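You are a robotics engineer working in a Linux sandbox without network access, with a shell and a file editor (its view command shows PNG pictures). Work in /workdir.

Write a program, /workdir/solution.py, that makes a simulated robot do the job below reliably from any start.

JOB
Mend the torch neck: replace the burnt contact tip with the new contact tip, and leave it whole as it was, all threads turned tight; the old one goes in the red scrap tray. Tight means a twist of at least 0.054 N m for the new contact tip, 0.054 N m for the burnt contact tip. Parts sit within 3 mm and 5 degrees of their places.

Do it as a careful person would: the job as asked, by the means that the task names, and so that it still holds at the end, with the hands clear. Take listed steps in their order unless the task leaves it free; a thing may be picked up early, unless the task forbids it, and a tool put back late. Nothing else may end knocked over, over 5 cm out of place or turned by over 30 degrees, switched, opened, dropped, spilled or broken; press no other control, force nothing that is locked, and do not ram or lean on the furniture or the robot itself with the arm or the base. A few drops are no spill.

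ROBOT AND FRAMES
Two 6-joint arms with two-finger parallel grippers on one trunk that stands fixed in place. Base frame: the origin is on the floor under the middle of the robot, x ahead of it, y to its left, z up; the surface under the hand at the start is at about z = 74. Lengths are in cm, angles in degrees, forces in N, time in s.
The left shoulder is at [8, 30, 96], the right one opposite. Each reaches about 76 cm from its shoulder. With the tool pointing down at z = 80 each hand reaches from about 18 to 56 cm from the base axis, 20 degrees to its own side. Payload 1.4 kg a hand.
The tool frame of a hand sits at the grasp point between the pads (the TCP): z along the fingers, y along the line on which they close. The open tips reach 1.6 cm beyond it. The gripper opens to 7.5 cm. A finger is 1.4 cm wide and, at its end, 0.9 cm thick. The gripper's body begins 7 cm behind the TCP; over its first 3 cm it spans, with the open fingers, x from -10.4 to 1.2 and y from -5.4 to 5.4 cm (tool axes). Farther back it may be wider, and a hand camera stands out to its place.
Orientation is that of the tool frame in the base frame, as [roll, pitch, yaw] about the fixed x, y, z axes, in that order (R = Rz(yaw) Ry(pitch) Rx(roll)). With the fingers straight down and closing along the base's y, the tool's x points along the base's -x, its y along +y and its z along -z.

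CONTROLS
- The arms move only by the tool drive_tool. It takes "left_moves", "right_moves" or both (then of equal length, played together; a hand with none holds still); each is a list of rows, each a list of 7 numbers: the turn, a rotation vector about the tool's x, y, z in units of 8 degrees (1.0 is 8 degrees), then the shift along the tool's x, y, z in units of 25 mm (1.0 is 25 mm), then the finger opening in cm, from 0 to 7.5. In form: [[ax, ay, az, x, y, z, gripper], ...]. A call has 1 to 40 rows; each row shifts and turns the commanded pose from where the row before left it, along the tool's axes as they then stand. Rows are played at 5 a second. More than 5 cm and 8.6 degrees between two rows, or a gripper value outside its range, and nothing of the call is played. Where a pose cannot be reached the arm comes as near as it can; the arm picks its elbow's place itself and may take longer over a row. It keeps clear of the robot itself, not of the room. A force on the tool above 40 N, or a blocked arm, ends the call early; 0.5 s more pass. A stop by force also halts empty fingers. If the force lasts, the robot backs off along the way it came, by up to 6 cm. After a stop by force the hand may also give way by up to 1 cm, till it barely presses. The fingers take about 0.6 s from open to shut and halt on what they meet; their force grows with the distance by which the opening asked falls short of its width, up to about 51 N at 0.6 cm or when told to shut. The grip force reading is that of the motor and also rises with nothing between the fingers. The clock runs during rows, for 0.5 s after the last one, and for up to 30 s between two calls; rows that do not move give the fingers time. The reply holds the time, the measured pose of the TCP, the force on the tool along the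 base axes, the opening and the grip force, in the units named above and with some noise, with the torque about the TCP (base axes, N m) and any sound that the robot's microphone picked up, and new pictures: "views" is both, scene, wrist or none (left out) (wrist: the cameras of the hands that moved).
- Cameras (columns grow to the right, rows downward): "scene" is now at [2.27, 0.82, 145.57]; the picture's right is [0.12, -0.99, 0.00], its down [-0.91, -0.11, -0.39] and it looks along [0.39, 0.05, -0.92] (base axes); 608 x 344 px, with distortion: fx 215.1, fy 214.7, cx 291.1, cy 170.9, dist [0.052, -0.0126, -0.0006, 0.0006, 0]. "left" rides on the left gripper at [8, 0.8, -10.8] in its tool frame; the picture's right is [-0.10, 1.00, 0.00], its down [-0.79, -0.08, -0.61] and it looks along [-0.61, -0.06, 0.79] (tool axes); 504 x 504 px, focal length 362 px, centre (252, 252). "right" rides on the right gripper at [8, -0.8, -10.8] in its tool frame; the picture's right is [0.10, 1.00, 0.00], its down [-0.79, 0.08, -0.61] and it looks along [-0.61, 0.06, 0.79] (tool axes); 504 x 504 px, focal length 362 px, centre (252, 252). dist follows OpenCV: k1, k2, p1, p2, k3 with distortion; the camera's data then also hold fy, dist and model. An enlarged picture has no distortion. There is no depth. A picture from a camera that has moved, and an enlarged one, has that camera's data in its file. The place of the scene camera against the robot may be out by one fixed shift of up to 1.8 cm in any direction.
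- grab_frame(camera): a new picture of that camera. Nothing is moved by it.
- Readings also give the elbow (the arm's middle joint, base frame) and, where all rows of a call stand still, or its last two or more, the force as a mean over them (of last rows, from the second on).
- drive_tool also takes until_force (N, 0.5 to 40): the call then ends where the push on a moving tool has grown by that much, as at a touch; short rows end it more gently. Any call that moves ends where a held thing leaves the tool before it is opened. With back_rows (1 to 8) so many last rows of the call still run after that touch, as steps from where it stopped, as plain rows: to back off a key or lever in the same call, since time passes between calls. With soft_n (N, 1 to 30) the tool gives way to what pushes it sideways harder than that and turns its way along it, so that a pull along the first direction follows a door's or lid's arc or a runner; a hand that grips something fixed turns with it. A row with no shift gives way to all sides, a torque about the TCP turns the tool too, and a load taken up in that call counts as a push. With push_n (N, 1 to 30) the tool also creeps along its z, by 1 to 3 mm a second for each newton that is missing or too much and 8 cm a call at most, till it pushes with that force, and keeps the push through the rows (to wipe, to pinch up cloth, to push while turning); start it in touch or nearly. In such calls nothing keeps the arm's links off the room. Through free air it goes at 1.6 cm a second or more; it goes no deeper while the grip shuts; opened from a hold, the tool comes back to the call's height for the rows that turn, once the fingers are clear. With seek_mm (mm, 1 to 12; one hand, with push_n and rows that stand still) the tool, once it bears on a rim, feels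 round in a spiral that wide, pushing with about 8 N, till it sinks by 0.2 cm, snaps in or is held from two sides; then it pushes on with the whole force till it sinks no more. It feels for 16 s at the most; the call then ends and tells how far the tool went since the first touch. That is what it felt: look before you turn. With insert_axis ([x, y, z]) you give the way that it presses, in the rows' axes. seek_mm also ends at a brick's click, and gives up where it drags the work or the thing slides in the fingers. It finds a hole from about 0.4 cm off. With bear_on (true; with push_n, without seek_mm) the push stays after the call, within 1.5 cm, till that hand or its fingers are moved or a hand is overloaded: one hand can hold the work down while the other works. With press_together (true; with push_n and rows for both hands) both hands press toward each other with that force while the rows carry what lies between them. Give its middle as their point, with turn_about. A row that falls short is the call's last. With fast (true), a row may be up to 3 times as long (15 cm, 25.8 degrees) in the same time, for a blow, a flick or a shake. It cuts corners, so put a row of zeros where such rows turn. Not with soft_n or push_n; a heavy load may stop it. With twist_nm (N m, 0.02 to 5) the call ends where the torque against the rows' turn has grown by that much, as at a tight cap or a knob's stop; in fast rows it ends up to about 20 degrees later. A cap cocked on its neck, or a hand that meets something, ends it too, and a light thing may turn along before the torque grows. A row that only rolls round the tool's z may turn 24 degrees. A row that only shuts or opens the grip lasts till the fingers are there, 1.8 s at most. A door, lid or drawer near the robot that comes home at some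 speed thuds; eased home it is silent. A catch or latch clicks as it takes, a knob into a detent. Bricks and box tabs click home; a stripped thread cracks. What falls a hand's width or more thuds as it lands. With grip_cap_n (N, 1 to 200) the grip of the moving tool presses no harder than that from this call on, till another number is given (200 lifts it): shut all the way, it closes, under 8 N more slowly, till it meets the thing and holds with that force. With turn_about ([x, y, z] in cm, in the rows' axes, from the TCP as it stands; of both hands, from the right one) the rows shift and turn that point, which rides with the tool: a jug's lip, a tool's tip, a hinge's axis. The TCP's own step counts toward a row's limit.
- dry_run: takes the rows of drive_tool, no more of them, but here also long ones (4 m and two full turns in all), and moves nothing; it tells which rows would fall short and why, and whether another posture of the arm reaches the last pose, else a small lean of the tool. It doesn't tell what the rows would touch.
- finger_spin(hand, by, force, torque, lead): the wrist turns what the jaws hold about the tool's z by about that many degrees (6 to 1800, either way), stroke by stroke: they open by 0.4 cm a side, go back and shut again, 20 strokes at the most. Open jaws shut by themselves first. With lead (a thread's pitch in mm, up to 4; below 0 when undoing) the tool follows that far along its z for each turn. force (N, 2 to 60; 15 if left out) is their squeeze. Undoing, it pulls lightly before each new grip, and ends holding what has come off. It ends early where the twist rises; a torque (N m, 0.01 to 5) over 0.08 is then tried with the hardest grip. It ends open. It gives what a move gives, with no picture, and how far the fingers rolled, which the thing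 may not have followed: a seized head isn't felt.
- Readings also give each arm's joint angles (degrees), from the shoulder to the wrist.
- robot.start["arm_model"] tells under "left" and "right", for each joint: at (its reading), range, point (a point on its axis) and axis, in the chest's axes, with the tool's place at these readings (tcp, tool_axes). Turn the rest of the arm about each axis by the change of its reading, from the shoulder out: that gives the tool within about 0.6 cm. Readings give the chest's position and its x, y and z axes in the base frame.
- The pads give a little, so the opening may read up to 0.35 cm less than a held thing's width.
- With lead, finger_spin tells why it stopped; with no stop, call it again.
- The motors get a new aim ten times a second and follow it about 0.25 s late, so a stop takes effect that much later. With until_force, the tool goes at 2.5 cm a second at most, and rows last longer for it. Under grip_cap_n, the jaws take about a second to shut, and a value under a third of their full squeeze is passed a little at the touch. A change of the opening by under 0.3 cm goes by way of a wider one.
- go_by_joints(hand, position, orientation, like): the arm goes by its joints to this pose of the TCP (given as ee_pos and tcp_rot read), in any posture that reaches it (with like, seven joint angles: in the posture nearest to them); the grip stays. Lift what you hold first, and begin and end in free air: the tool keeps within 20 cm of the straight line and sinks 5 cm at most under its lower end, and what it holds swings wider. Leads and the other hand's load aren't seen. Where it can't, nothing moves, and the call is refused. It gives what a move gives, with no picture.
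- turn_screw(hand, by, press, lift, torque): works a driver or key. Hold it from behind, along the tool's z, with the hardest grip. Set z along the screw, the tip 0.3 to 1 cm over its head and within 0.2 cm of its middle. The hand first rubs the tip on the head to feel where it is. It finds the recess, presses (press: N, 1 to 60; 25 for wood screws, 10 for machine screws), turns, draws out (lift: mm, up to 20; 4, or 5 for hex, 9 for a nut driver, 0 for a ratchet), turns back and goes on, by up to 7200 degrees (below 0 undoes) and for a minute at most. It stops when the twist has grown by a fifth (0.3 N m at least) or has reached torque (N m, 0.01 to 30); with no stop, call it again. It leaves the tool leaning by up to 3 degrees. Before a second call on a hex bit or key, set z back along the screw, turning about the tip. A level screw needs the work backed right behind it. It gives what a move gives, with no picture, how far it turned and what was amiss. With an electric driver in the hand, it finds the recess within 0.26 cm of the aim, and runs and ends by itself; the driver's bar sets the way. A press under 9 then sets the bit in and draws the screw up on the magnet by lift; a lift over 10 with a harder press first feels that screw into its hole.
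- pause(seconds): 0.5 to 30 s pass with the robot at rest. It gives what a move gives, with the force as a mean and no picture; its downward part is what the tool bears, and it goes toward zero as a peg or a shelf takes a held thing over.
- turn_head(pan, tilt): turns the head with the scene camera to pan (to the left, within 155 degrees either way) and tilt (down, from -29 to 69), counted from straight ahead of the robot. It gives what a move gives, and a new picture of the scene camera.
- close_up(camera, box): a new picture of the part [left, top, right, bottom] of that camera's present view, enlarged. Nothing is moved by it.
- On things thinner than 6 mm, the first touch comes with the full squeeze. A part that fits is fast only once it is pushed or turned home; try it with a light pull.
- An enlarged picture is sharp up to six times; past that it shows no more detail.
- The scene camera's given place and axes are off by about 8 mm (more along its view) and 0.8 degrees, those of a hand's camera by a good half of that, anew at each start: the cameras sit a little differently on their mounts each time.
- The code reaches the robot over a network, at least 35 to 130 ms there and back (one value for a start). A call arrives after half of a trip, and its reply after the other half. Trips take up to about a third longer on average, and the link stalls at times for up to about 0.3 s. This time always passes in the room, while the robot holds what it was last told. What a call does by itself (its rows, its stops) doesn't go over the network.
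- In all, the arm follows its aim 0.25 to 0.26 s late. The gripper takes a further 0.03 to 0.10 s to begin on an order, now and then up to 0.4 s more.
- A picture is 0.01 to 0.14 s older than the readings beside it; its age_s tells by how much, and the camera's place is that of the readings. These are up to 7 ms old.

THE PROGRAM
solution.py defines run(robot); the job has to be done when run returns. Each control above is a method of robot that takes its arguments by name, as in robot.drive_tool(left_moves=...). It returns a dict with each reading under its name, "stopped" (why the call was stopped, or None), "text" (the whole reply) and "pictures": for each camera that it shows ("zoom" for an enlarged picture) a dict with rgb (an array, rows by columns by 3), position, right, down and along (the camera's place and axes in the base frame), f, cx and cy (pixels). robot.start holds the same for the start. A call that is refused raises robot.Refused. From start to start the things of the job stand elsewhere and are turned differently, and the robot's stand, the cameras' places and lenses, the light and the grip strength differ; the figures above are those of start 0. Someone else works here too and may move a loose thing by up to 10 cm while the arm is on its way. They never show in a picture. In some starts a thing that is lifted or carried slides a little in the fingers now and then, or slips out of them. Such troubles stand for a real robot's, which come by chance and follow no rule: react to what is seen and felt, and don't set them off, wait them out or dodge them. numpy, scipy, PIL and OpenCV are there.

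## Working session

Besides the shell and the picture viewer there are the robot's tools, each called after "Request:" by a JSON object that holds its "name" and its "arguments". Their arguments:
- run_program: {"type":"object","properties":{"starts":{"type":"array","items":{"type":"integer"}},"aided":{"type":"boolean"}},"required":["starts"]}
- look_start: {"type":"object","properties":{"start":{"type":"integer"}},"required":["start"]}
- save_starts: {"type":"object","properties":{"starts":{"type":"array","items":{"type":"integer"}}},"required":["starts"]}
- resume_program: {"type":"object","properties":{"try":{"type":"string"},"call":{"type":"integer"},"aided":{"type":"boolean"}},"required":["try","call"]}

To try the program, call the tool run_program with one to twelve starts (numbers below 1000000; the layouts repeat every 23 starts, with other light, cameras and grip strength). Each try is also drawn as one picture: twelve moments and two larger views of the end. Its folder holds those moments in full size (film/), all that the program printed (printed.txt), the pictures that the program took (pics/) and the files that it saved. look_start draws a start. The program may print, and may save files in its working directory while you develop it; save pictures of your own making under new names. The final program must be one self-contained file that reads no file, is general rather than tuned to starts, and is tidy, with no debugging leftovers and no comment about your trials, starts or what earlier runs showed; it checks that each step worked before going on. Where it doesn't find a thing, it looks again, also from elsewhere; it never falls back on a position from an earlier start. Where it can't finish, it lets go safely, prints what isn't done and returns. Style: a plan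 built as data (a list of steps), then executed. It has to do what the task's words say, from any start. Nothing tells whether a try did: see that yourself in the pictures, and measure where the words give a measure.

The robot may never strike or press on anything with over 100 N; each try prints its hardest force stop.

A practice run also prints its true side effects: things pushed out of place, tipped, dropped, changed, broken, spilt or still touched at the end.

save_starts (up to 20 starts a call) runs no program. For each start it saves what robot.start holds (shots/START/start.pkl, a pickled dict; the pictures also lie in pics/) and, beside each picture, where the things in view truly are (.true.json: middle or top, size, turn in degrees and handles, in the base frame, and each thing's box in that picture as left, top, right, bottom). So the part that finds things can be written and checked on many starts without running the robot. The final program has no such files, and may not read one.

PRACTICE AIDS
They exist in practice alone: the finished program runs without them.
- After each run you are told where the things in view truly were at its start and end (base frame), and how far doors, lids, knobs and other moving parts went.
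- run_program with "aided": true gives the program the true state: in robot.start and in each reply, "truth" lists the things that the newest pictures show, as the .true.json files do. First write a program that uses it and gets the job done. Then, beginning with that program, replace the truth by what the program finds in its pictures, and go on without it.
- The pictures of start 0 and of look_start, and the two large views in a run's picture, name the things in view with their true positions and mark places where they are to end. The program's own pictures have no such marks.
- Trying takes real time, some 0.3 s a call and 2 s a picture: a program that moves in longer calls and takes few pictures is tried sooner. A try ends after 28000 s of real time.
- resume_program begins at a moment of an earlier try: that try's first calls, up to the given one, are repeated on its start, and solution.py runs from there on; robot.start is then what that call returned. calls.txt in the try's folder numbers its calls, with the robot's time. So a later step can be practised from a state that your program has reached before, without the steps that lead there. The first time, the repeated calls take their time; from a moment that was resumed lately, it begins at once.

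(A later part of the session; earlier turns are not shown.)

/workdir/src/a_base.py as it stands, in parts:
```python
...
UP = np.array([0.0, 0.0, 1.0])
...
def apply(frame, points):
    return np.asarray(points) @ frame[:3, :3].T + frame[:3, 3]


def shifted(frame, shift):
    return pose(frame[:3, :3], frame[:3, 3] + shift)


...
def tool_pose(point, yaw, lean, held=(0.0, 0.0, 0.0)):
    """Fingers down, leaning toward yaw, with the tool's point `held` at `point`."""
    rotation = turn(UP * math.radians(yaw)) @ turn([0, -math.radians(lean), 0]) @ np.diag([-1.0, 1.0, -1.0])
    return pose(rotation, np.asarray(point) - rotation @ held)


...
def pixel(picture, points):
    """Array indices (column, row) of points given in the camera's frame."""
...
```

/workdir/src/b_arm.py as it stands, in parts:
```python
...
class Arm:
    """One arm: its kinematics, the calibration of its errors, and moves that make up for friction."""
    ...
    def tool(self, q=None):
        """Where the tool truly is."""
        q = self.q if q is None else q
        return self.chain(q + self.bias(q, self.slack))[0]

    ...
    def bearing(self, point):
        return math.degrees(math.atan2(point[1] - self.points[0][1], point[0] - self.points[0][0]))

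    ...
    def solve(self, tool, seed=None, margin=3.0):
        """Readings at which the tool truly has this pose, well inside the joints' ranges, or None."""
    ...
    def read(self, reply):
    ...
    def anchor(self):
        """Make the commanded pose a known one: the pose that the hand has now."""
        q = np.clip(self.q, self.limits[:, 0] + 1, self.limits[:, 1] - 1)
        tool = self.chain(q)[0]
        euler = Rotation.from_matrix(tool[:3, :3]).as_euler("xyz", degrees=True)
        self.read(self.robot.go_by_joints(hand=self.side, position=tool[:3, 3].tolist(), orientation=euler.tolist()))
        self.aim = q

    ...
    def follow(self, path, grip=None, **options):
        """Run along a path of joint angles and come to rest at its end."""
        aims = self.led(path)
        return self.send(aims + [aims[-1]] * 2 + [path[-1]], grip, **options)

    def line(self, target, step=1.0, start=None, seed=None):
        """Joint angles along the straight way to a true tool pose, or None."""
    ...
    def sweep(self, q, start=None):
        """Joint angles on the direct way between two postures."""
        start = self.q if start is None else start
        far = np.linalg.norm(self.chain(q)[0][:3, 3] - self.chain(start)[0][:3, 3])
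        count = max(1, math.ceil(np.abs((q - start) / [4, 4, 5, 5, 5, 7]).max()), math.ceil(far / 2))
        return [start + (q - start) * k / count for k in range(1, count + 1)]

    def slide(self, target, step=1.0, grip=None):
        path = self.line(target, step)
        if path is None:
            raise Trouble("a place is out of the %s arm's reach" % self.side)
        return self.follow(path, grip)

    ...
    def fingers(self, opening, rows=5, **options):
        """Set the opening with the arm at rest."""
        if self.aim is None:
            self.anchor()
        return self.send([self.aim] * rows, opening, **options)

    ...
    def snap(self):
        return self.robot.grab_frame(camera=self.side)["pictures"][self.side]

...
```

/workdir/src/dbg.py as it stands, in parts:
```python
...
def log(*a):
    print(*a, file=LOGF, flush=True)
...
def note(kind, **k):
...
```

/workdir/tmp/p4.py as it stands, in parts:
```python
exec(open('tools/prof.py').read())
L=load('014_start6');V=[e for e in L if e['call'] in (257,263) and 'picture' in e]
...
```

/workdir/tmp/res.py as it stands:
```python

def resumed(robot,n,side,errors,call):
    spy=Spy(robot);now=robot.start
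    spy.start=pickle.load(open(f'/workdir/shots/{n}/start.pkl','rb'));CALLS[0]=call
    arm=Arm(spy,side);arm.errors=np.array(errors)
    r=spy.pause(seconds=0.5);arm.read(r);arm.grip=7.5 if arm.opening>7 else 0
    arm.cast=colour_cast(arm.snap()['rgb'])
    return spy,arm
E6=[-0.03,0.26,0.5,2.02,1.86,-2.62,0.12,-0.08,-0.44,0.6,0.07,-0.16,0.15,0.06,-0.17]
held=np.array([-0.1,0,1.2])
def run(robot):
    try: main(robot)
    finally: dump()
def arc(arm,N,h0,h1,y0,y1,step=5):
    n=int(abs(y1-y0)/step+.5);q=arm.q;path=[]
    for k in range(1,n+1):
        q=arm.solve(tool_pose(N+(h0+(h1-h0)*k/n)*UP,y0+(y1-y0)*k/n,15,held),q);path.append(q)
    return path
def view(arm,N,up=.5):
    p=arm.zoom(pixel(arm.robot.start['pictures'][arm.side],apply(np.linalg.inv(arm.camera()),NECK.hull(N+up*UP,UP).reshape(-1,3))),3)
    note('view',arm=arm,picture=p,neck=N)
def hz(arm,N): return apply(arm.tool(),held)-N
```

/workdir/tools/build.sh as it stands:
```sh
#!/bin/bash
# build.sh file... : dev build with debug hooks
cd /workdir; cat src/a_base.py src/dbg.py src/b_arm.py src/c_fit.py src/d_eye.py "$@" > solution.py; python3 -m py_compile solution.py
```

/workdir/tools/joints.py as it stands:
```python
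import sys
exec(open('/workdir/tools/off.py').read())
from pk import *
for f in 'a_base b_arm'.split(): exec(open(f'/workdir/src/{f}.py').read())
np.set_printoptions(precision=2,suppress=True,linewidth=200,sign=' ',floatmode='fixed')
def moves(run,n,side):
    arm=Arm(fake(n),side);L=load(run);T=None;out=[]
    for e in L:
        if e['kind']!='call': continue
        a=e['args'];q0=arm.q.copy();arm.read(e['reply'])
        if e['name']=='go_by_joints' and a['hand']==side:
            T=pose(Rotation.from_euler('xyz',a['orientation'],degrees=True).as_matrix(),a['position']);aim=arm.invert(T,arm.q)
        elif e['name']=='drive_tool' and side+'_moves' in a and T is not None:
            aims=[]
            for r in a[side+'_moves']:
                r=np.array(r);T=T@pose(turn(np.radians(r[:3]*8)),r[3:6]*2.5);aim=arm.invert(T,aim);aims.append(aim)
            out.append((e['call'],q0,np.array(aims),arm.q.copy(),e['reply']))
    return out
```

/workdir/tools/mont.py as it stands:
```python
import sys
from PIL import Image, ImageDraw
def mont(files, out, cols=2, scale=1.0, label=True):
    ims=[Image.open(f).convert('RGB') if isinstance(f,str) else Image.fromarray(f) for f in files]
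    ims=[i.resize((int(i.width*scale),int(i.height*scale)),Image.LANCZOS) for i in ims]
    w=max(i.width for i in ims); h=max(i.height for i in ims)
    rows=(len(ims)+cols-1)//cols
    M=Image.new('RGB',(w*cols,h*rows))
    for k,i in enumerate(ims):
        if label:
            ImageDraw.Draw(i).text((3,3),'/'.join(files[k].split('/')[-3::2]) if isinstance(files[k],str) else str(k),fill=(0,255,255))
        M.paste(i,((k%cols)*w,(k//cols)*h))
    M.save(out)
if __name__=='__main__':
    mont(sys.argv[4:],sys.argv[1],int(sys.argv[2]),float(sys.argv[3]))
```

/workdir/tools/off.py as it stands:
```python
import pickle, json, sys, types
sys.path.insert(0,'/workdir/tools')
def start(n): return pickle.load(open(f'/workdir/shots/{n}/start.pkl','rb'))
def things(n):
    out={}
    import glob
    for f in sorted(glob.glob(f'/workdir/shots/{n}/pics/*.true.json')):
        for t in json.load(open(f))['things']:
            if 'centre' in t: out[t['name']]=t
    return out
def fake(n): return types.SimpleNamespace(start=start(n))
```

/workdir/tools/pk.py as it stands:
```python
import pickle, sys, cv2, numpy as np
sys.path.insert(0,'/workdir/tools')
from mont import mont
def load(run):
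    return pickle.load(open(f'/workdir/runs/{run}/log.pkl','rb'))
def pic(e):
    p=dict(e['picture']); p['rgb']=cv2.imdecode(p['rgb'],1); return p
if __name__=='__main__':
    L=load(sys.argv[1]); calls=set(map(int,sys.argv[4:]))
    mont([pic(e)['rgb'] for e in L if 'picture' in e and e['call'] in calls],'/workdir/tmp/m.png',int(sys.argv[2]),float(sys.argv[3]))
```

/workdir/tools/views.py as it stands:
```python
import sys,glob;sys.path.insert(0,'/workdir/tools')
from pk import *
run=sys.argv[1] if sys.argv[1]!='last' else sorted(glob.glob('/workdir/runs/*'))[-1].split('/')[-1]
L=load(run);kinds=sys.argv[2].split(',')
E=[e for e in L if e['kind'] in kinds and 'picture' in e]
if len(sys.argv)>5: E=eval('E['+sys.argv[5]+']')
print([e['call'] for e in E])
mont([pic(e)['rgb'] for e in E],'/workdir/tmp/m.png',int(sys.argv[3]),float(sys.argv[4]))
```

View /workdir/tmp/m0.png

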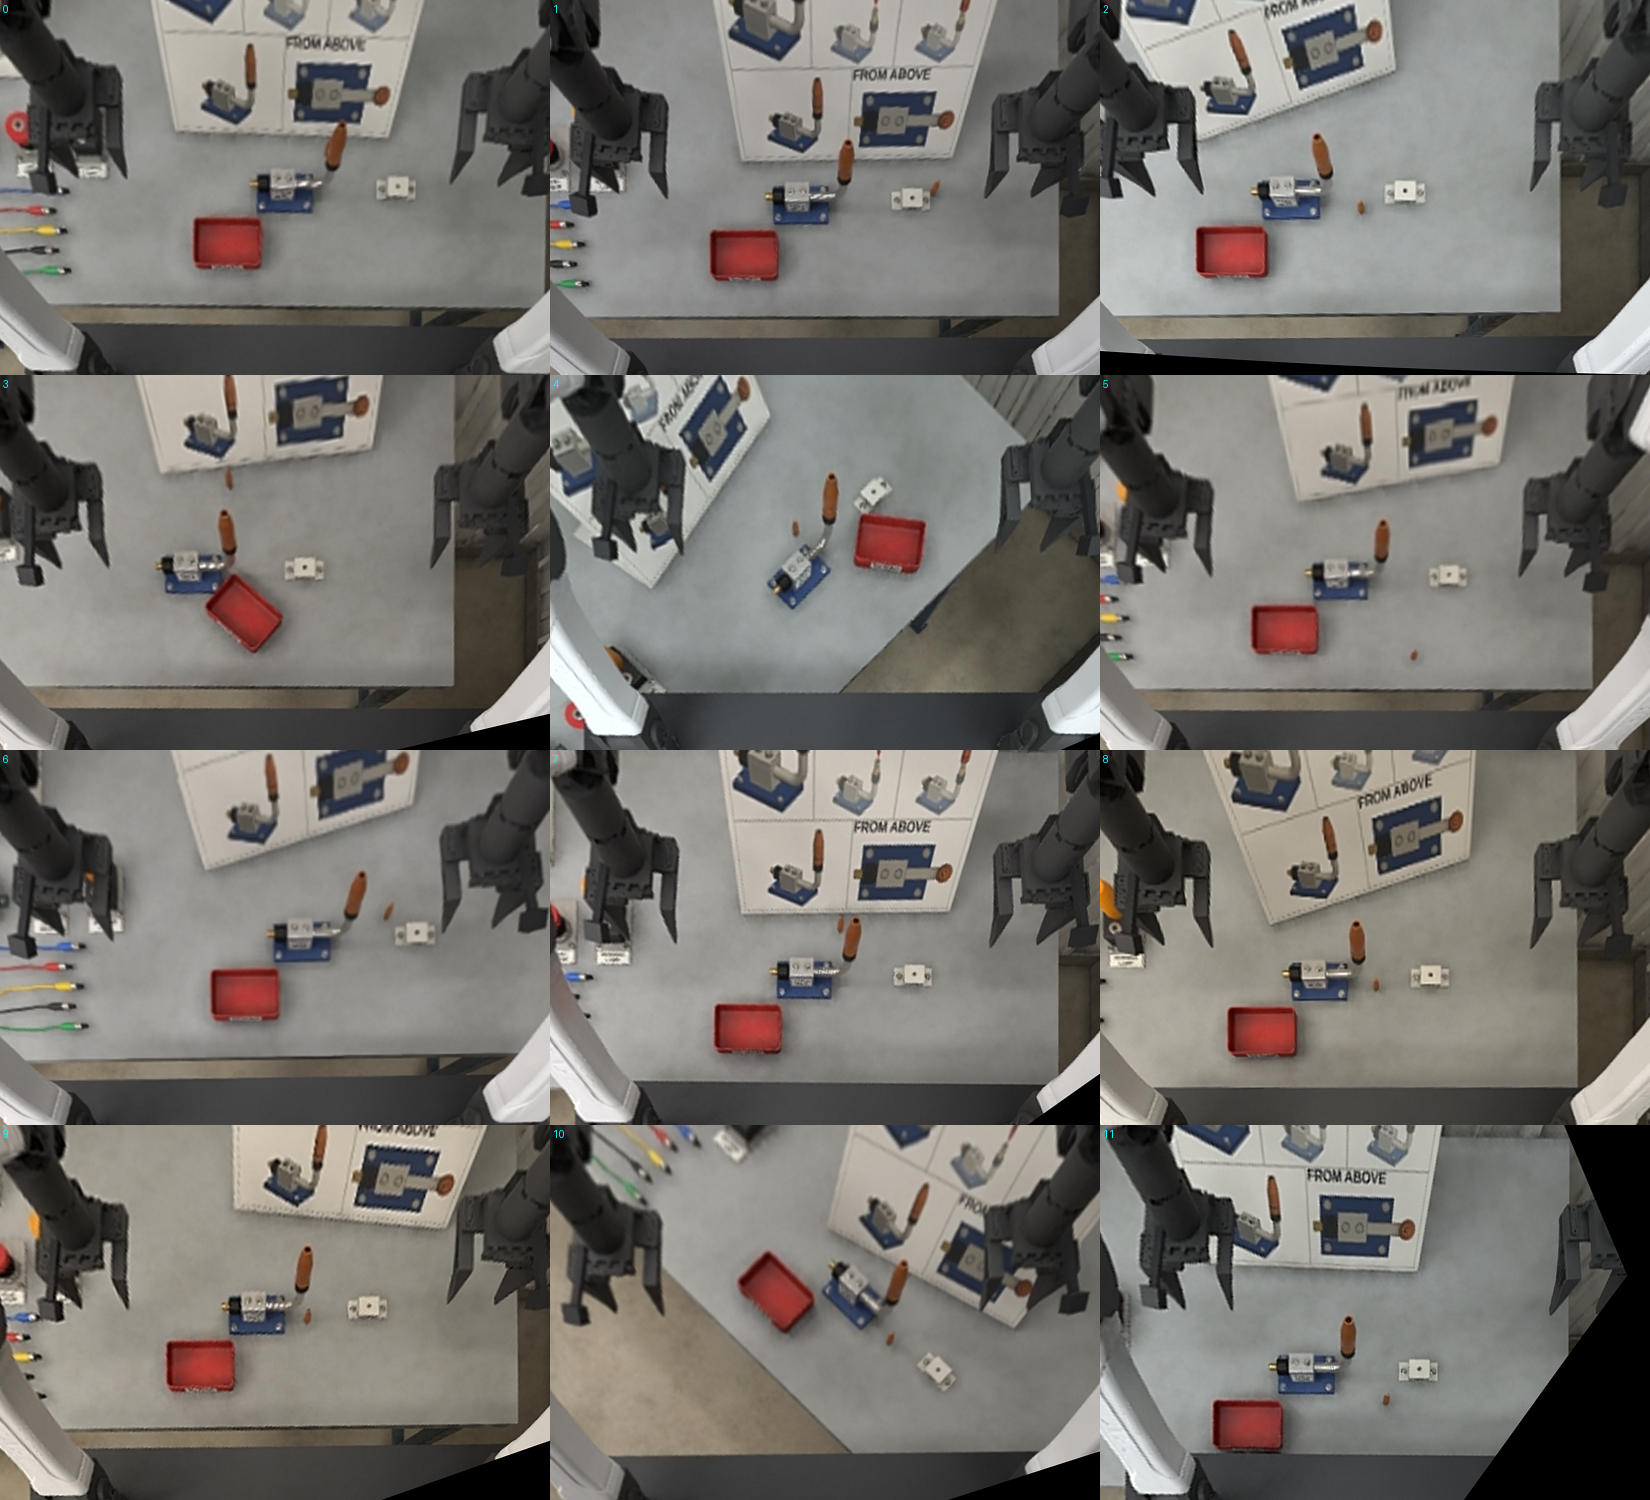

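View /workdir/tmp/m.png

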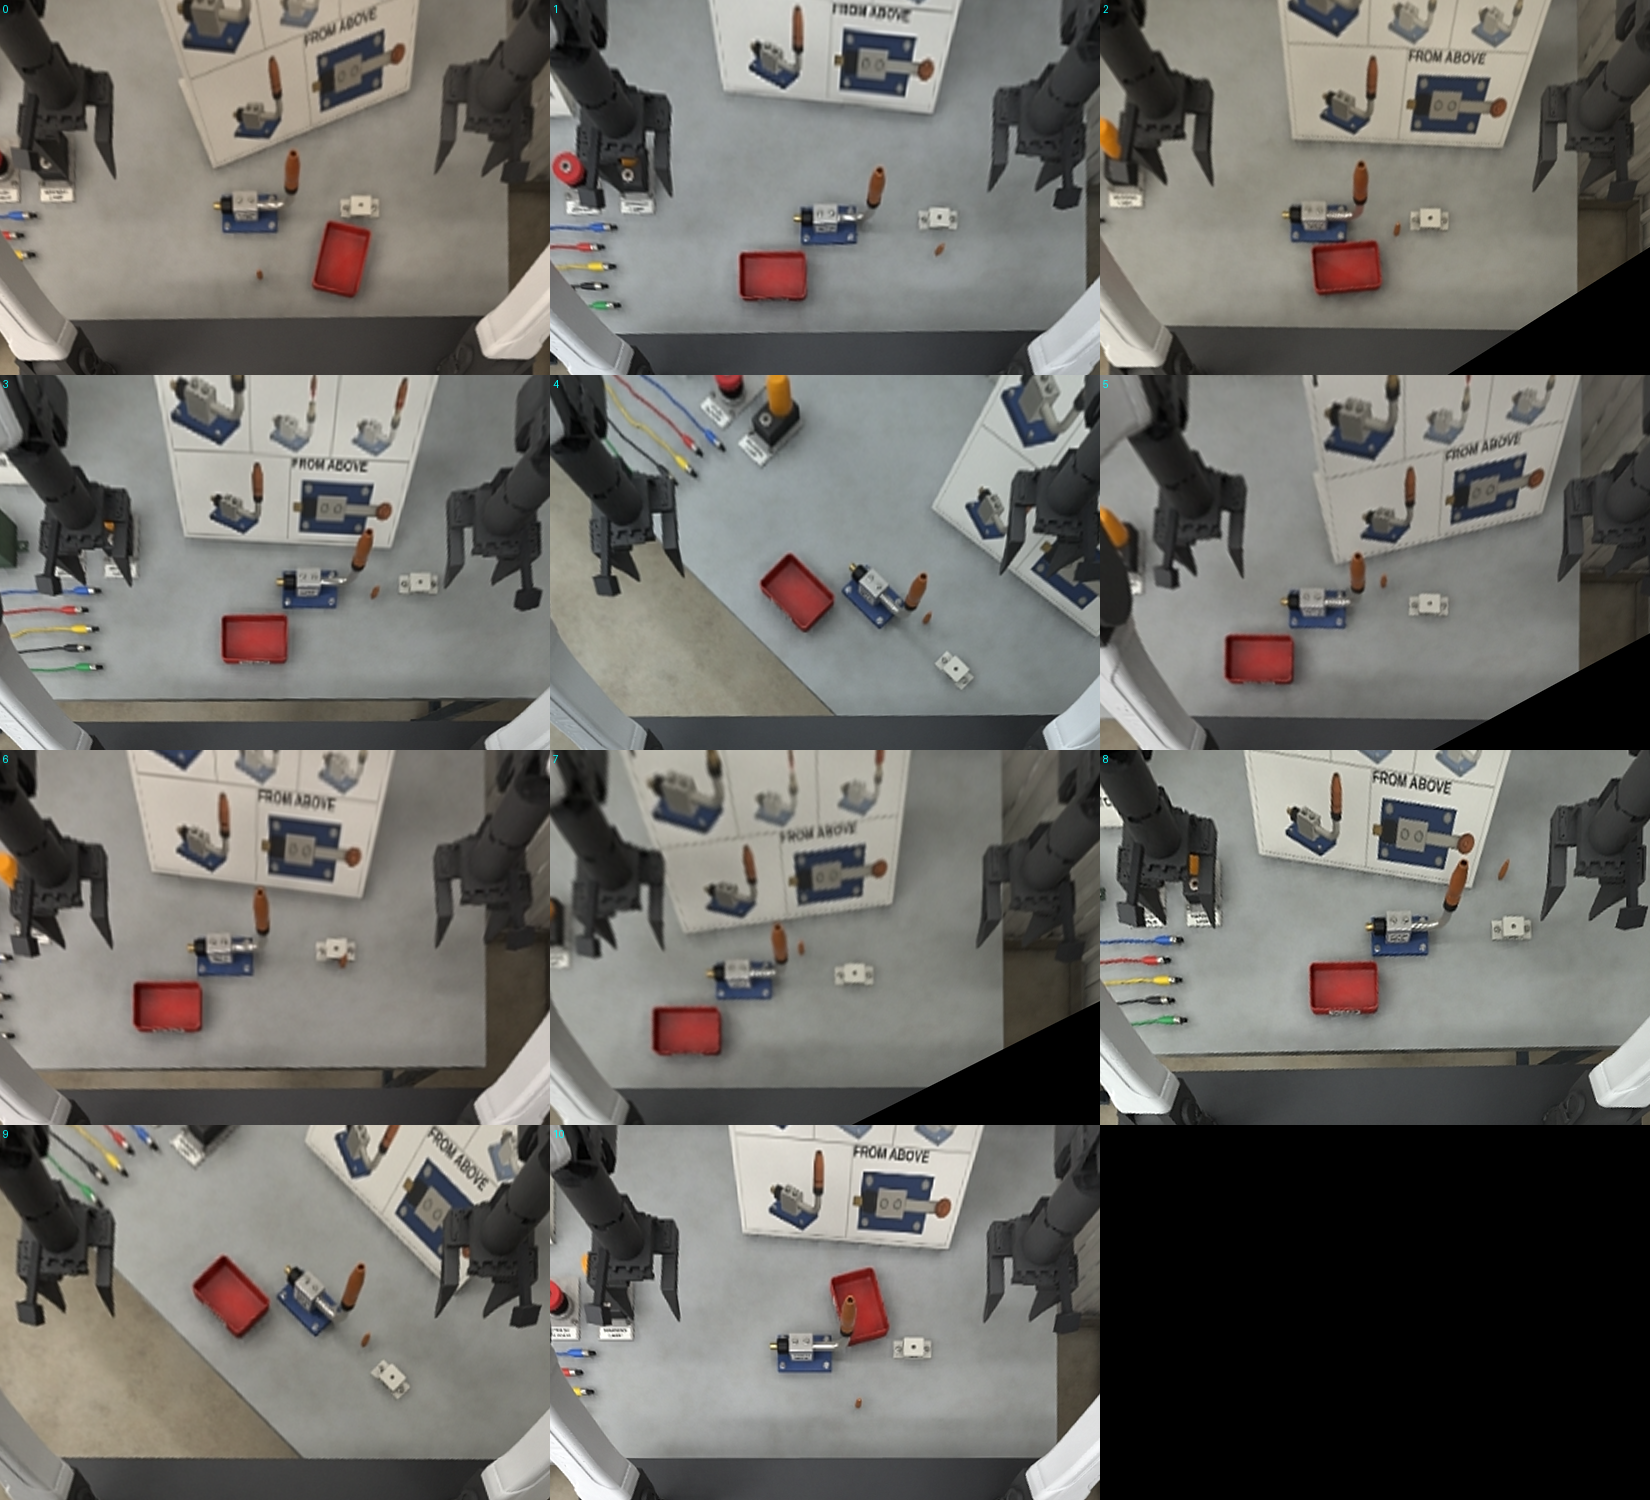

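```bash
cd /workdir && cat tmp/e5.py; cat > tmp/e15.py <<'E'
def main(robot):
    robot,arm=resumed(robot,6,'right',E6,739)
    N=np.array([44.2,-13.78,84.42]);az=arm.bearing(N);arm.grip=7.5
    arm.anchor();arm.slide(shifted(arm.tool(),5*UP),2)
    def shot(p,yaw,lean,down=0):
        T=tool_pose(p,yaw,lean);q=arm.solve(shifted(T,(100-p[2])*UP))
        if q is None or arm.solve(T) is None: log('no',p);return
        arm.follow(arm.sweep(q));arm.slide(T,2);note('view',arm=arm,picture=arm.snap(),neck=N);arm.slide(shifted(T,(100-p[2])*UP),2)
    shot(np.array([36,-8,81.]),0,48)
    shot(np.array([42,-6,96.]),20,0)
    shot(np.array([38,-27,79.]),0,45)
    shot(np.array([44,-22,82.]),90,40)
    shot(np.array([52,-27,84.]),70,40)
    # the left hand looks at the right one
    left=Arm(robot,'left');left.read(arm.reply)
    arm.follow(arm.sweep(arm.solve(tool_pose([36,-8,100],0,0))))
    for g in (7.5,2.0):
        arm.fingers(g)
        left.follow(left.sweep(left.solve(tool_pose([36,10,106],-90,50))))
        note('view',arm=left,picture=left.snap(),other=arm.tool())
    arm.follow(arm.sweep(arm.solve(tool_pose([36,-8,100],90,0))))
    note('view',arm=left,picture=left.snap(),other=arm.tool())
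    arm.follow(arm.sweep(arm.solve(tool_pose([36,-8,100],-70,0))))
    note('view',arm=left,picture=left.snap(),other=arm.tool())
    r=robot.turn_head(pan=0,tilt=50);note('view',picture=r['pictures']['scene'])
E
tools/build.sh tmp/res.py tmp/e15.py
```

```text
def run(robot):
    side='right'
    a=Arm(robot,side); k=Kin(robot.start['arm_model'][side])
    absolute(a,k,[38,-26,99],DOWN)
    C=robot.start['pictures']['scene']['position']
    P=np.array([38,0,108.]);v=C-(P+[0,-8,0]);v/=np.linalg.norm(v)
    z=np.array([0.35,1,0]);z=z-v*(z@v);z/=np.linalg.norm(z)
    for name,R in(('y',np.array([np.cross(v,z),v,z]).T),('-y',np.array([np.cross(-v,z),-v,z]).T),('-x',np.array([-v,np.cross(z,-v),z]).T)):
        if jmove(a,k,P,R,tag=name,hold=4):
            u,w=proj(robot.start['pictures']['scene'],P-z*11)
            a.pic([u-110,w-80,u+110,w+80],tag=name,cam='scene')
    dump()
```

Request:
{"name": "resume_program", "arguments": {"try": "019_start6", "call": 739}}

```text
start 6: the program crashed; ended at 1254 s after 20 calls; force stops 0; side effects: none; picture: runs/020_start6/film.png
truly, at the start (base frame, cm): new contact tip middle [49.4, -21.4, 76.1], turned 2.0 degrees; gas nozzle middle [44.9, -13.0, 87.9], turned -90.0 degrees; red scrap tray top [34.4, 6.0, 74.4], turned 90.0 degrees; yellow plug middle [37.0, 40.5, 74.7], turned 0.0 degrees; blue plug middle [44.8, 40.1, 74.7], turned 0.0 degrees; red plug middle [40.9, 42.7, 74.7], turned 0.0 degrees; black plug middle [33.1, 42.1, 74.7], turned 0.0 degrees; green plug middle [29.2, 39.7, 74.7], turned 0.0 degrees; red scrap tray middle [34.4, 6.0, 75.4], turned -90.0 degrees; leaflet middle [74.3, -3.8, 87.3], turned -74.0 degrees
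truly, at the end (base frame, cm): new contact tip middle [44.9, -13.0, 88.9], turned 78.0 degrees; gas nozzle middle [38.5, -18.9, 75.3], turned -67.0 degrees; burnt contact tip middle [37.4, 8.5, 75.0], turned 5.0 degrees; red scrap tray top [33.9, 6.2, 74.4], turned 90.0 degrees; yellow plug middle [37.0, 40.5, 74.7], turned 0.0 degrees; blue plug middle [44.8, 40.1, 74.7], turned 0.0 degrees; red plug middle [40.9, 42.7, 74.7], turned 0.0 degrees; black plug middle [33.1, 42.1, 74.7], turned 0.0 degrees; green plug middle [29.2, 39.7, 74.7], turned 0.0 degrees; red scrap tray middle [33.9, 6.2, 75.4], turned -90.0 degrees; leaflet middle [74.3, -3.8, 87.3], turned -74.0 degrees
Traceback (most recent call last):
  File "solution.py", line 689, in run
    try: main(robot)
         ~~~~^^^^^^^
  File "solution.py", line 715, in main
    arm.follow(arm.sweep(arm.solve(tool_pose([36,-8,100],0,0))))
               ~~~~~~~~~^^^^^^^^^^^^^^^^^^^^^^^^^^^^^^^^^^^^^^^
  File "solution.py", line 320, in sweep
    far = np.linalg.norm(self.chain(q)[0][:3, 3] - self.chain(start)[0][:3, 3])
                         ~~~~~~~~~~^^^
  File "solution.py", line 178, in chain
    step = turn(axes[j] * math.radians(q[j] - self.zero[j]))
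                                       ~^^^
TypeError: 'NoneType' object is not subscriptable
```

```bash
cd /workdir && cut -c1-100 runs/020_start6/log.txt|grep -v "^ ";cat runs/020_start6/printed.txt|tail -5;python3 tools/views.py last view 4 0.8
```

```text
#746 view neck=[ 44.2  -13.78  84.42] opening=7.48 t=1221.8
no [42. -6. 96.]
#750 view neck=[ 44.2  -13.78  84.42] opening=7.48 t=1231.8
#754 view neck=[ 44.2  -13.78  84.42] opening=7.48 t=1242.5
#758 view neck=[ 44.2  -13.78  84.42] opening=7.48 t=1250.9
                         ~~~~~~~~~~^^^
  File "solution.py", line 178, in chain
    step = turn(axes[j] * math.radians(q[j] - self.zero[j]))
                                       ~^^^
TypeError: 'NoneType' object is not subscriptable
[746, 750, 754, 758]
```

View /workdir/tmp/m.png

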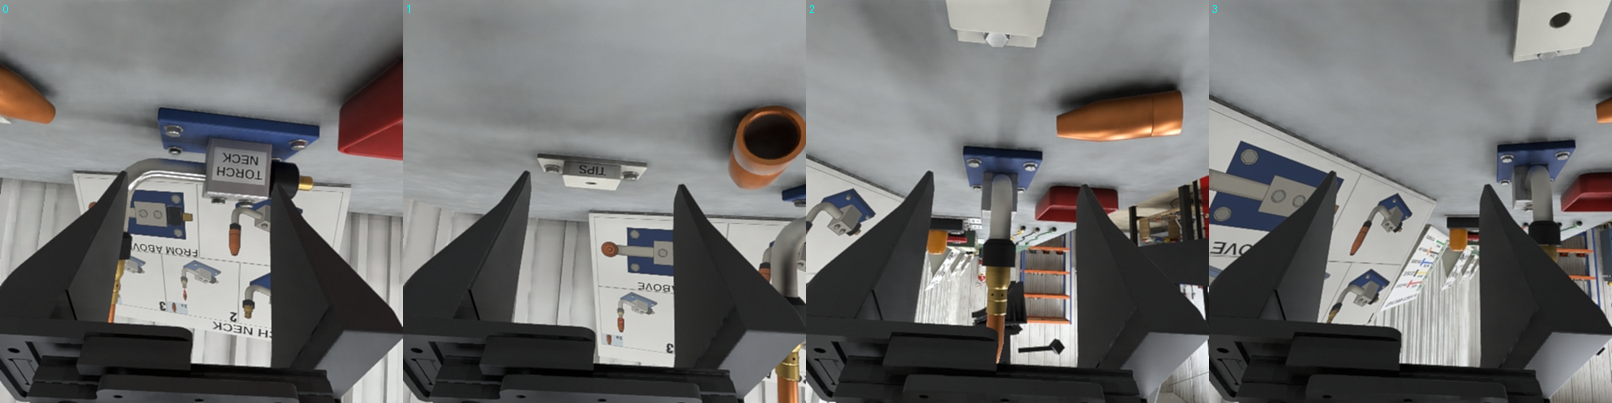

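```bash
cd /workdir && cat > tmp/rect2.py <<'E'
exec(open('tools/prof.py').read())
L=load('020_start6');V=[e for e in L if e['kind']=='view']
def rect(e,O,U,W,ur,wr,s=40):
    p=pic(e); C=np.linalg.inv(e['camera']);U=np.array(U,float);W=np.array(W,float)
    u,h=np.meshgrid(np.arange(*ur,1/s),np.arange(wr[1],wr[0],-1/s))
    P=apply(C,O+u[...,None]*U+h[...,None]*W); px=pixel(p,P).astype(np.float32)
    im=cv2.remap(p['rgb'],px[...,0],px[...,1],cv2.INTER_CUBIC)
    for k in range(*wr):
        y=int((wr[1]-k)*s); cv2.line(im,(0,y),(2000,y),(0,160,0),1); cv2.putText(im,f'{k}',(2,y-2),0,0.4,(0,255,0))
    for k in range(*ur):
        x=int((k-ur[0])*s); cv2.line(im,(x,0),(x,2000),(0,160,0),1); cv2.putText(im,f'{k}',(x+2,12),0,0.4,(0,255,0))
    return im
N=np.array([44.2,-13.78,74])
mont([rect(V[0],N,[0,1,0],UP,(-3,17),(-1,11)),rect(V[0],N+[0,0,.8],[0,1,0],[1,0,0],(-3,17),(-6,6)),rect(V[1],N,[0,1,0],UP,(-22,-8),(-2,5)),rect(V[1],N+[0,0,.3],[0,1,0],[1,0,0],(-22,-8),(-4,6))],'tmp/m.png',2,1)
E
python3 tmp/rect2.py; cp tmp/m.png tmp/m0.png; ls runs/010_start6/pics | grep png; python3 tools/mont.py tmp/m.png 3 0.9 runs/010_start6/pics/*zoom.png
```

```text
000_left.png
000_right.png
000_scene.png
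004_zoom.png
006_zoom.png
```

View /workdir/tmp/m0.png

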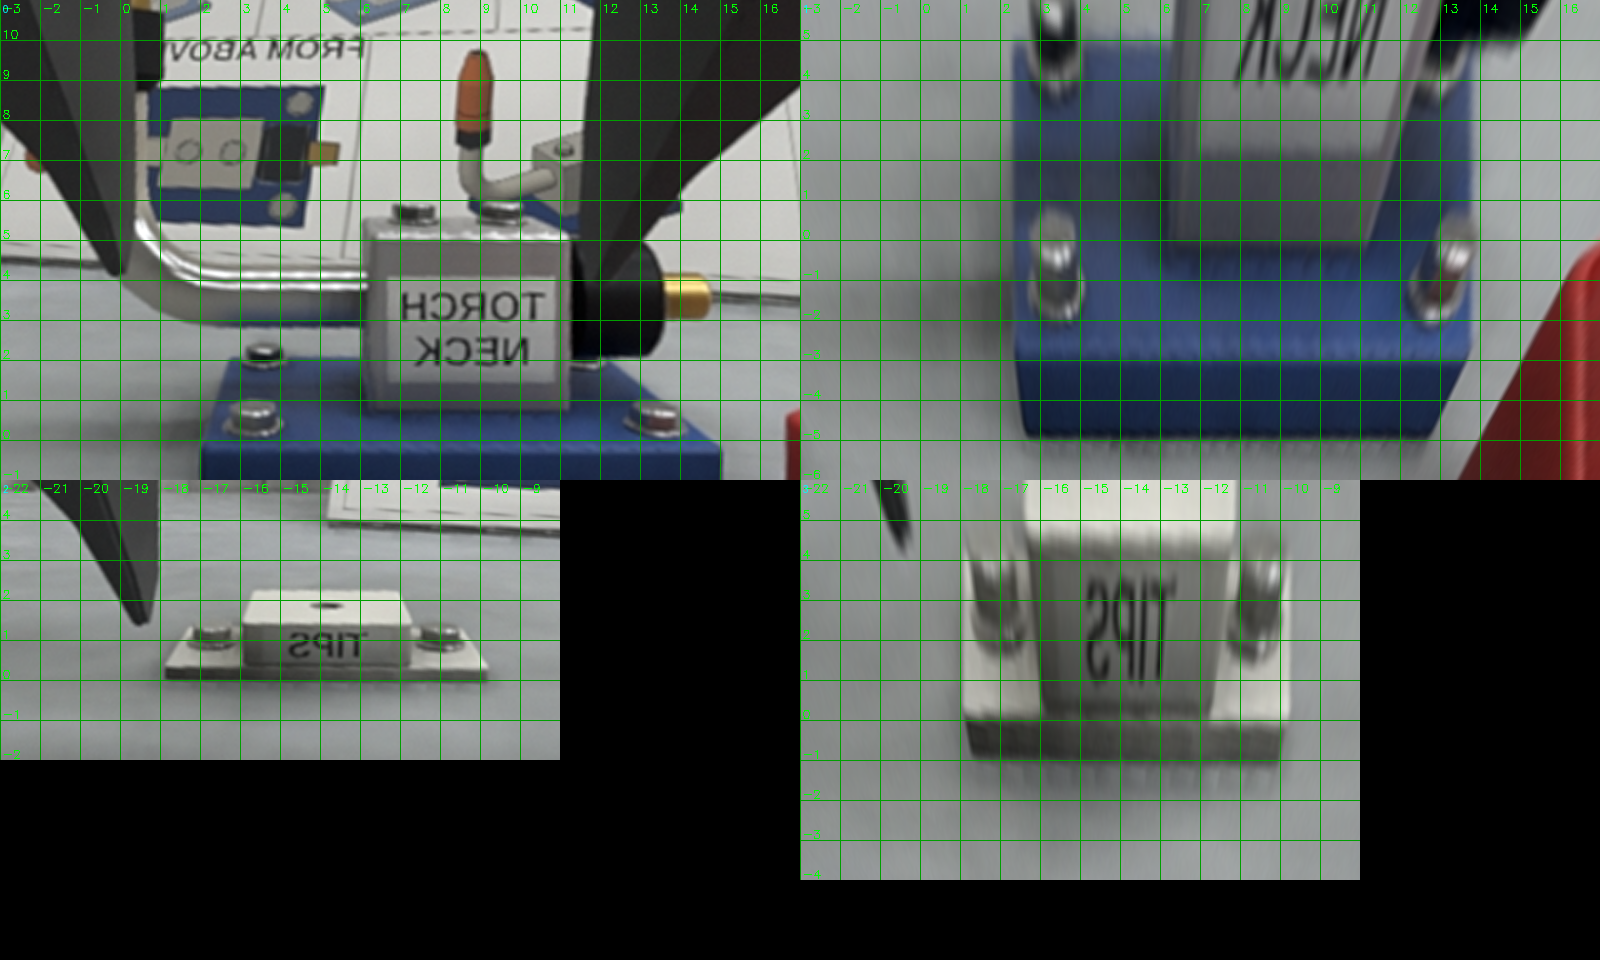

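View /workdir/tmp/m.png

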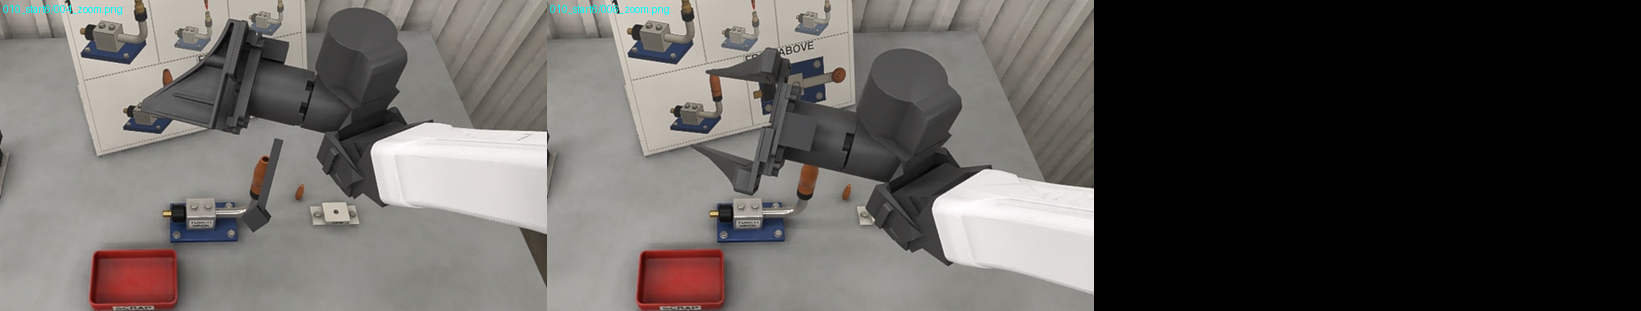

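```bash
cd /workdir
cat > tmp/e15.py <<'E'
def main(robot):
    robot,arm=resumed(robot,6,'right',E6,739)
    N=np.array([44.2,-13.78,84.42]);az=arm.bearing(N);arm.grip=7.5
    arm.anchor();arm.slide(shifted(arm.tool(),5*UP),2)
    left=Arm(robot,'left');left.read(arm.reply)
    arm.follow(arm.sweep(arm.solve(tool_pose([38,-10,100],0,25))))
    left.follow(left.sweep(left.solve(tool_pose([35,14,109],-90,48))))
    for g in (7.5,2.0):
        arm.fingers(g)
        note('view',arm=left,picture=left.snap(),other=arm.tool())
    arm.follow(arm.sweep(arm.solve(tool_pose([40,-10,100],75,25))))
    for g in (7.5,2.0):
        arm.fingers(g)
        note('view',arm=left,picture=left.snap(),other=arm.tool())
E
tools/build.sh tmp/res.py tmp/e15.py
```

```text
(no output)
```

Request:
{"name": "resume_program", "arguments": {"try": "019_start6", "call": 739}}

```text
start 6: the program ran to its end; ended at 1234 s after 16 calls; force stops 0; side effects: none; picture: runs/021_start6/film.png
truly, at the start (base frame, cm): new contact tip middle [49.4, -21.4, 76.1], turned 2.0 degrees; gas nozzle middle [44.9, -13.0, 87.9], turned -90.0 degrees; red scrap tray top [34.4, 6.0, 74.4], turned 90.0 degrees; yellow plug middle [37.0, 40.5, 74.7], turned 0.0 degrees; blue plug middle [44.8, 40.1, 74.7], turned 0.0 degrees; red plug middle [40.9, 42.7, 74.7], turned 0.0 degrees; black plug middle [33.1, 42.1, 74.7], turned 0.0 degrees; green plug middle [29.2, 39.7, 74.7], turned 0.0 degrees; red scrap tray middle [34.4, 6.0, 75.4], turned -90.0 degrees; leaflet middle [74.3, -3.8, 87.3], turned -74.0 degrees
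truly, at the end (base frame, cm): new contact tip middle [44.9, -13.0, 88.9], turned 78.0 degrees; gas nozzle middle [38.5, -18.9, 75.3], turned -67.0 degrees; burnt contact tip middle [37.4, 8.5, 75.0], turned 5.0 degrees; red scrap tray top [33.9, 6.2, 74.4], turned 90.0 degrees; red scrap tray middle [33.9, 6.2, 75.4], turned -90.0 degrees; leaflet middle [74.3, -3.8, 87.3], turned -74.0 degrees; green plug middle [29.2, 39.7, 74.7], turned 0.0 degrees; yellow plug middle [37.0, 40.5, 74.7], turned 0.0 degrees
```

```bash
cd /workdir && cat > tmp/rect3.py <<'E'
exec(open('tmp/rect2.py').read().split("N=np")[0].replace('020','021'))
ims=[]
for e,k in zip(V,(0,0,1,1)):
    T=e['other'];ims.append(rect(e,T[:3,3],T[:3,k],-T[:3,2],(-14,13),(-4,22),s=28))
mont(ims[:1]+ims[2:],'tmp/m.png',3,.9)
E
python3 tmp/rect3.py
```

```text
(no output)
```

View /workdir/tmp/m.png

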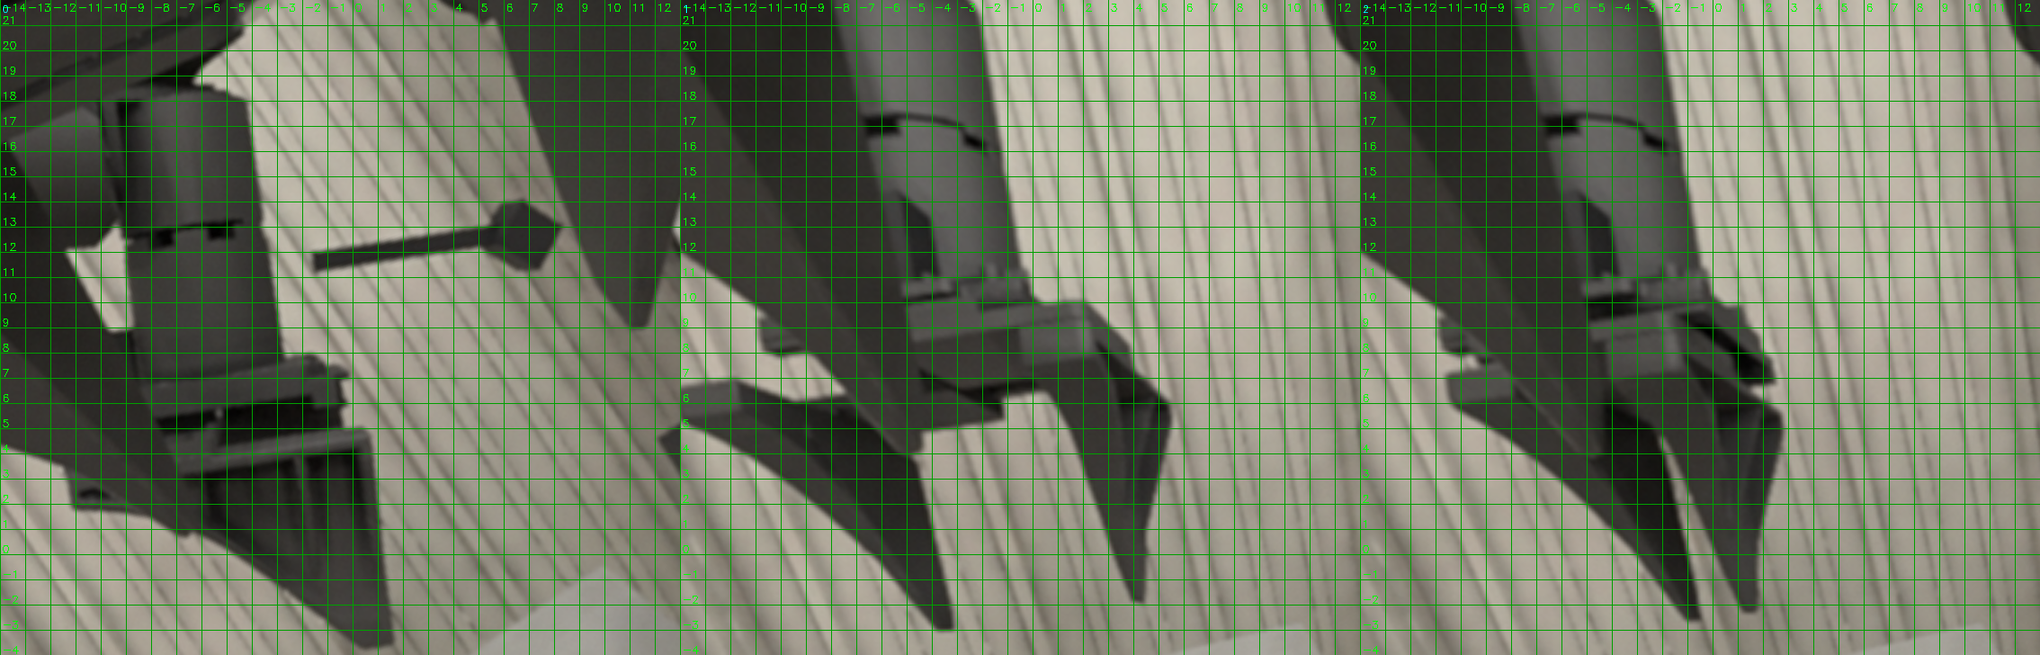

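```bash
cd /workdir && cat > tmp/j3.py <<'E'
exec(open('tools/joints.py').read())
D=[]
for run in ('013_start6','014_start6','015_start6','017_start6','018_start6','019_start6'):
    for c,q0,A,q,r in moves(run,6,'right'):
        if len(A)==4 and np.abs(A[0]-A[-1]).max()>.05 and np.abs(A[0]-A[2]).max()<1e-3 and r['right_grasp_force']>=0:
            way=np.sign(np.round(A[0]-A[-1],2))
            if run.startswith('019') and c>702 and c<713: print(c,'want',(A[-1]-q0)*np.abs(way),'moved',q-q0,'trail',(A[0]-q)*way)
            for j in np.flatnonzero(way): D.append((j,way[j],(A[0]-q0)[j]*way[j],(q-q0)[j]*way[j]))
D=np.array(D)
from PIL import Image,ImageDraw
im=Image.new('RGB',(1500,800),'white');d=ImageDraw.Draw(im)
for j in range(6):
    ox,oy=(j%3)*500+20,(j//3)*400+370
    for k in np.arange(0,4.1,.5): d.line([(ox+k*110,oy),(ox+k*110,oy-350)],fill='#ddd');d.text((ox+k*110,oy+3),str(k),fill='black')
    for k in np.arange(0,2.1,.5): d.line([(ox,oy-k*160),(ox+450,oy-k*160)],fill='#ddd');d.text((ox-18,oy-k*160),str(k),fill='black')
    for _,w,a,m in D[D[:,0]==j]:
        x,y=ox+a*110,oy-m*160;d.ellipse([x-2,y-2,x+2,y+2],fill='red' if w>0 else 'blue')
im.save('tmp/m.png')
E
python3 tmp/j3.py | sed 's/ 0.00/    ./g; s/-0.00/    ./g'; python3 - <<'E'
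exec(open('/workdir/tools/off.py').read())
print({things(n)['gas nozzle']['foot_top_z'][0] for n in range(23)}, {tuple(start(n)['chest position']) for n in range(23)})
E
```

```text
703 want [ 0.33     .     . -0.80     .     .] moved [ 0.38  0.06 -0.06 -0.30  0.04  0.07] trail [ 0.35     .     .  1.60     .     .]
704 want [    .     .     . -0.45     . -0.35] moved [-0.10 -0.01 -0.04 -0.33 -0.05 -0.58] trail [    .     .     .  1.42     .  0.75]
705 want [    .     .     .     .     .  0.02] moved [-0.09 -0.04  0.06 -0.04 -0.01  0.30] trail [    .     .     .     .     .  0.68]
706 want [    .     .     .     .     . -0.31] moved [-0.08  0.04 -0.02     . -0.04 -0.46] trail [    .     .     .     .     .  0.73]
707 want [    .     .     .     .     . -0.01] moved [ 0.02 -0.01  0.02 -0.01  0.01  0.02] trail [    .     .     .     .     .  0.85]
708 want [    .     .     .     .     . -0.01] moved [ 0.03  0.02 -0.01  0.01  0.09 -0.35] trail [    .     .     .     .     .  0.59]
709 want [    .     .     .     .     .  0.69] moved [ 0.04 -0.09  0.13 -0.07 -0.05  0.80] trail [    .     .     .     .     .  0.73]
710 want [    .     .     .     .     . -0.30] moved [-0.04  0.02 -0.01  0.01 -0.03 -0.42] trail [    .     .     .     .     .  0.68]
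711 want [    .     .     .     .     .     .] moved [    .     .  0.02 -0.02     .     .] trail [    .     .     .     .     .  0.75]
712 want [    .     .     .     .     .     .] moved [-0.01  0.10 -0.15  0.16 -0.01 -0.01] trail [    .     .     .     .     .  0.82]
{84.4} {(-0.03, 0.02, 96.0), (-0.01, 0.0, 96.01), (-0.02, -0.01, 96.0), (0.0, 0.0, 96.0), (0.02, 0.0, 96.01), (-0.01, -0.01, 96.0), (0.01, -0.0, 95.99), (0.01, -0.0, 96.0), (-0.01, 0.0, 95.99), (0.01, 0.02, 95.99), (-0.0, -0.01, 96.0), (-0.02, -0.01, 95.99), (0.02, -0.01, 96.0), (0.0, -0.0, 96.02), (-0.01, 0.01, 96.0), (0.01, -0.01, 96.0), (-0.02, 0.0, 96.0)}
```

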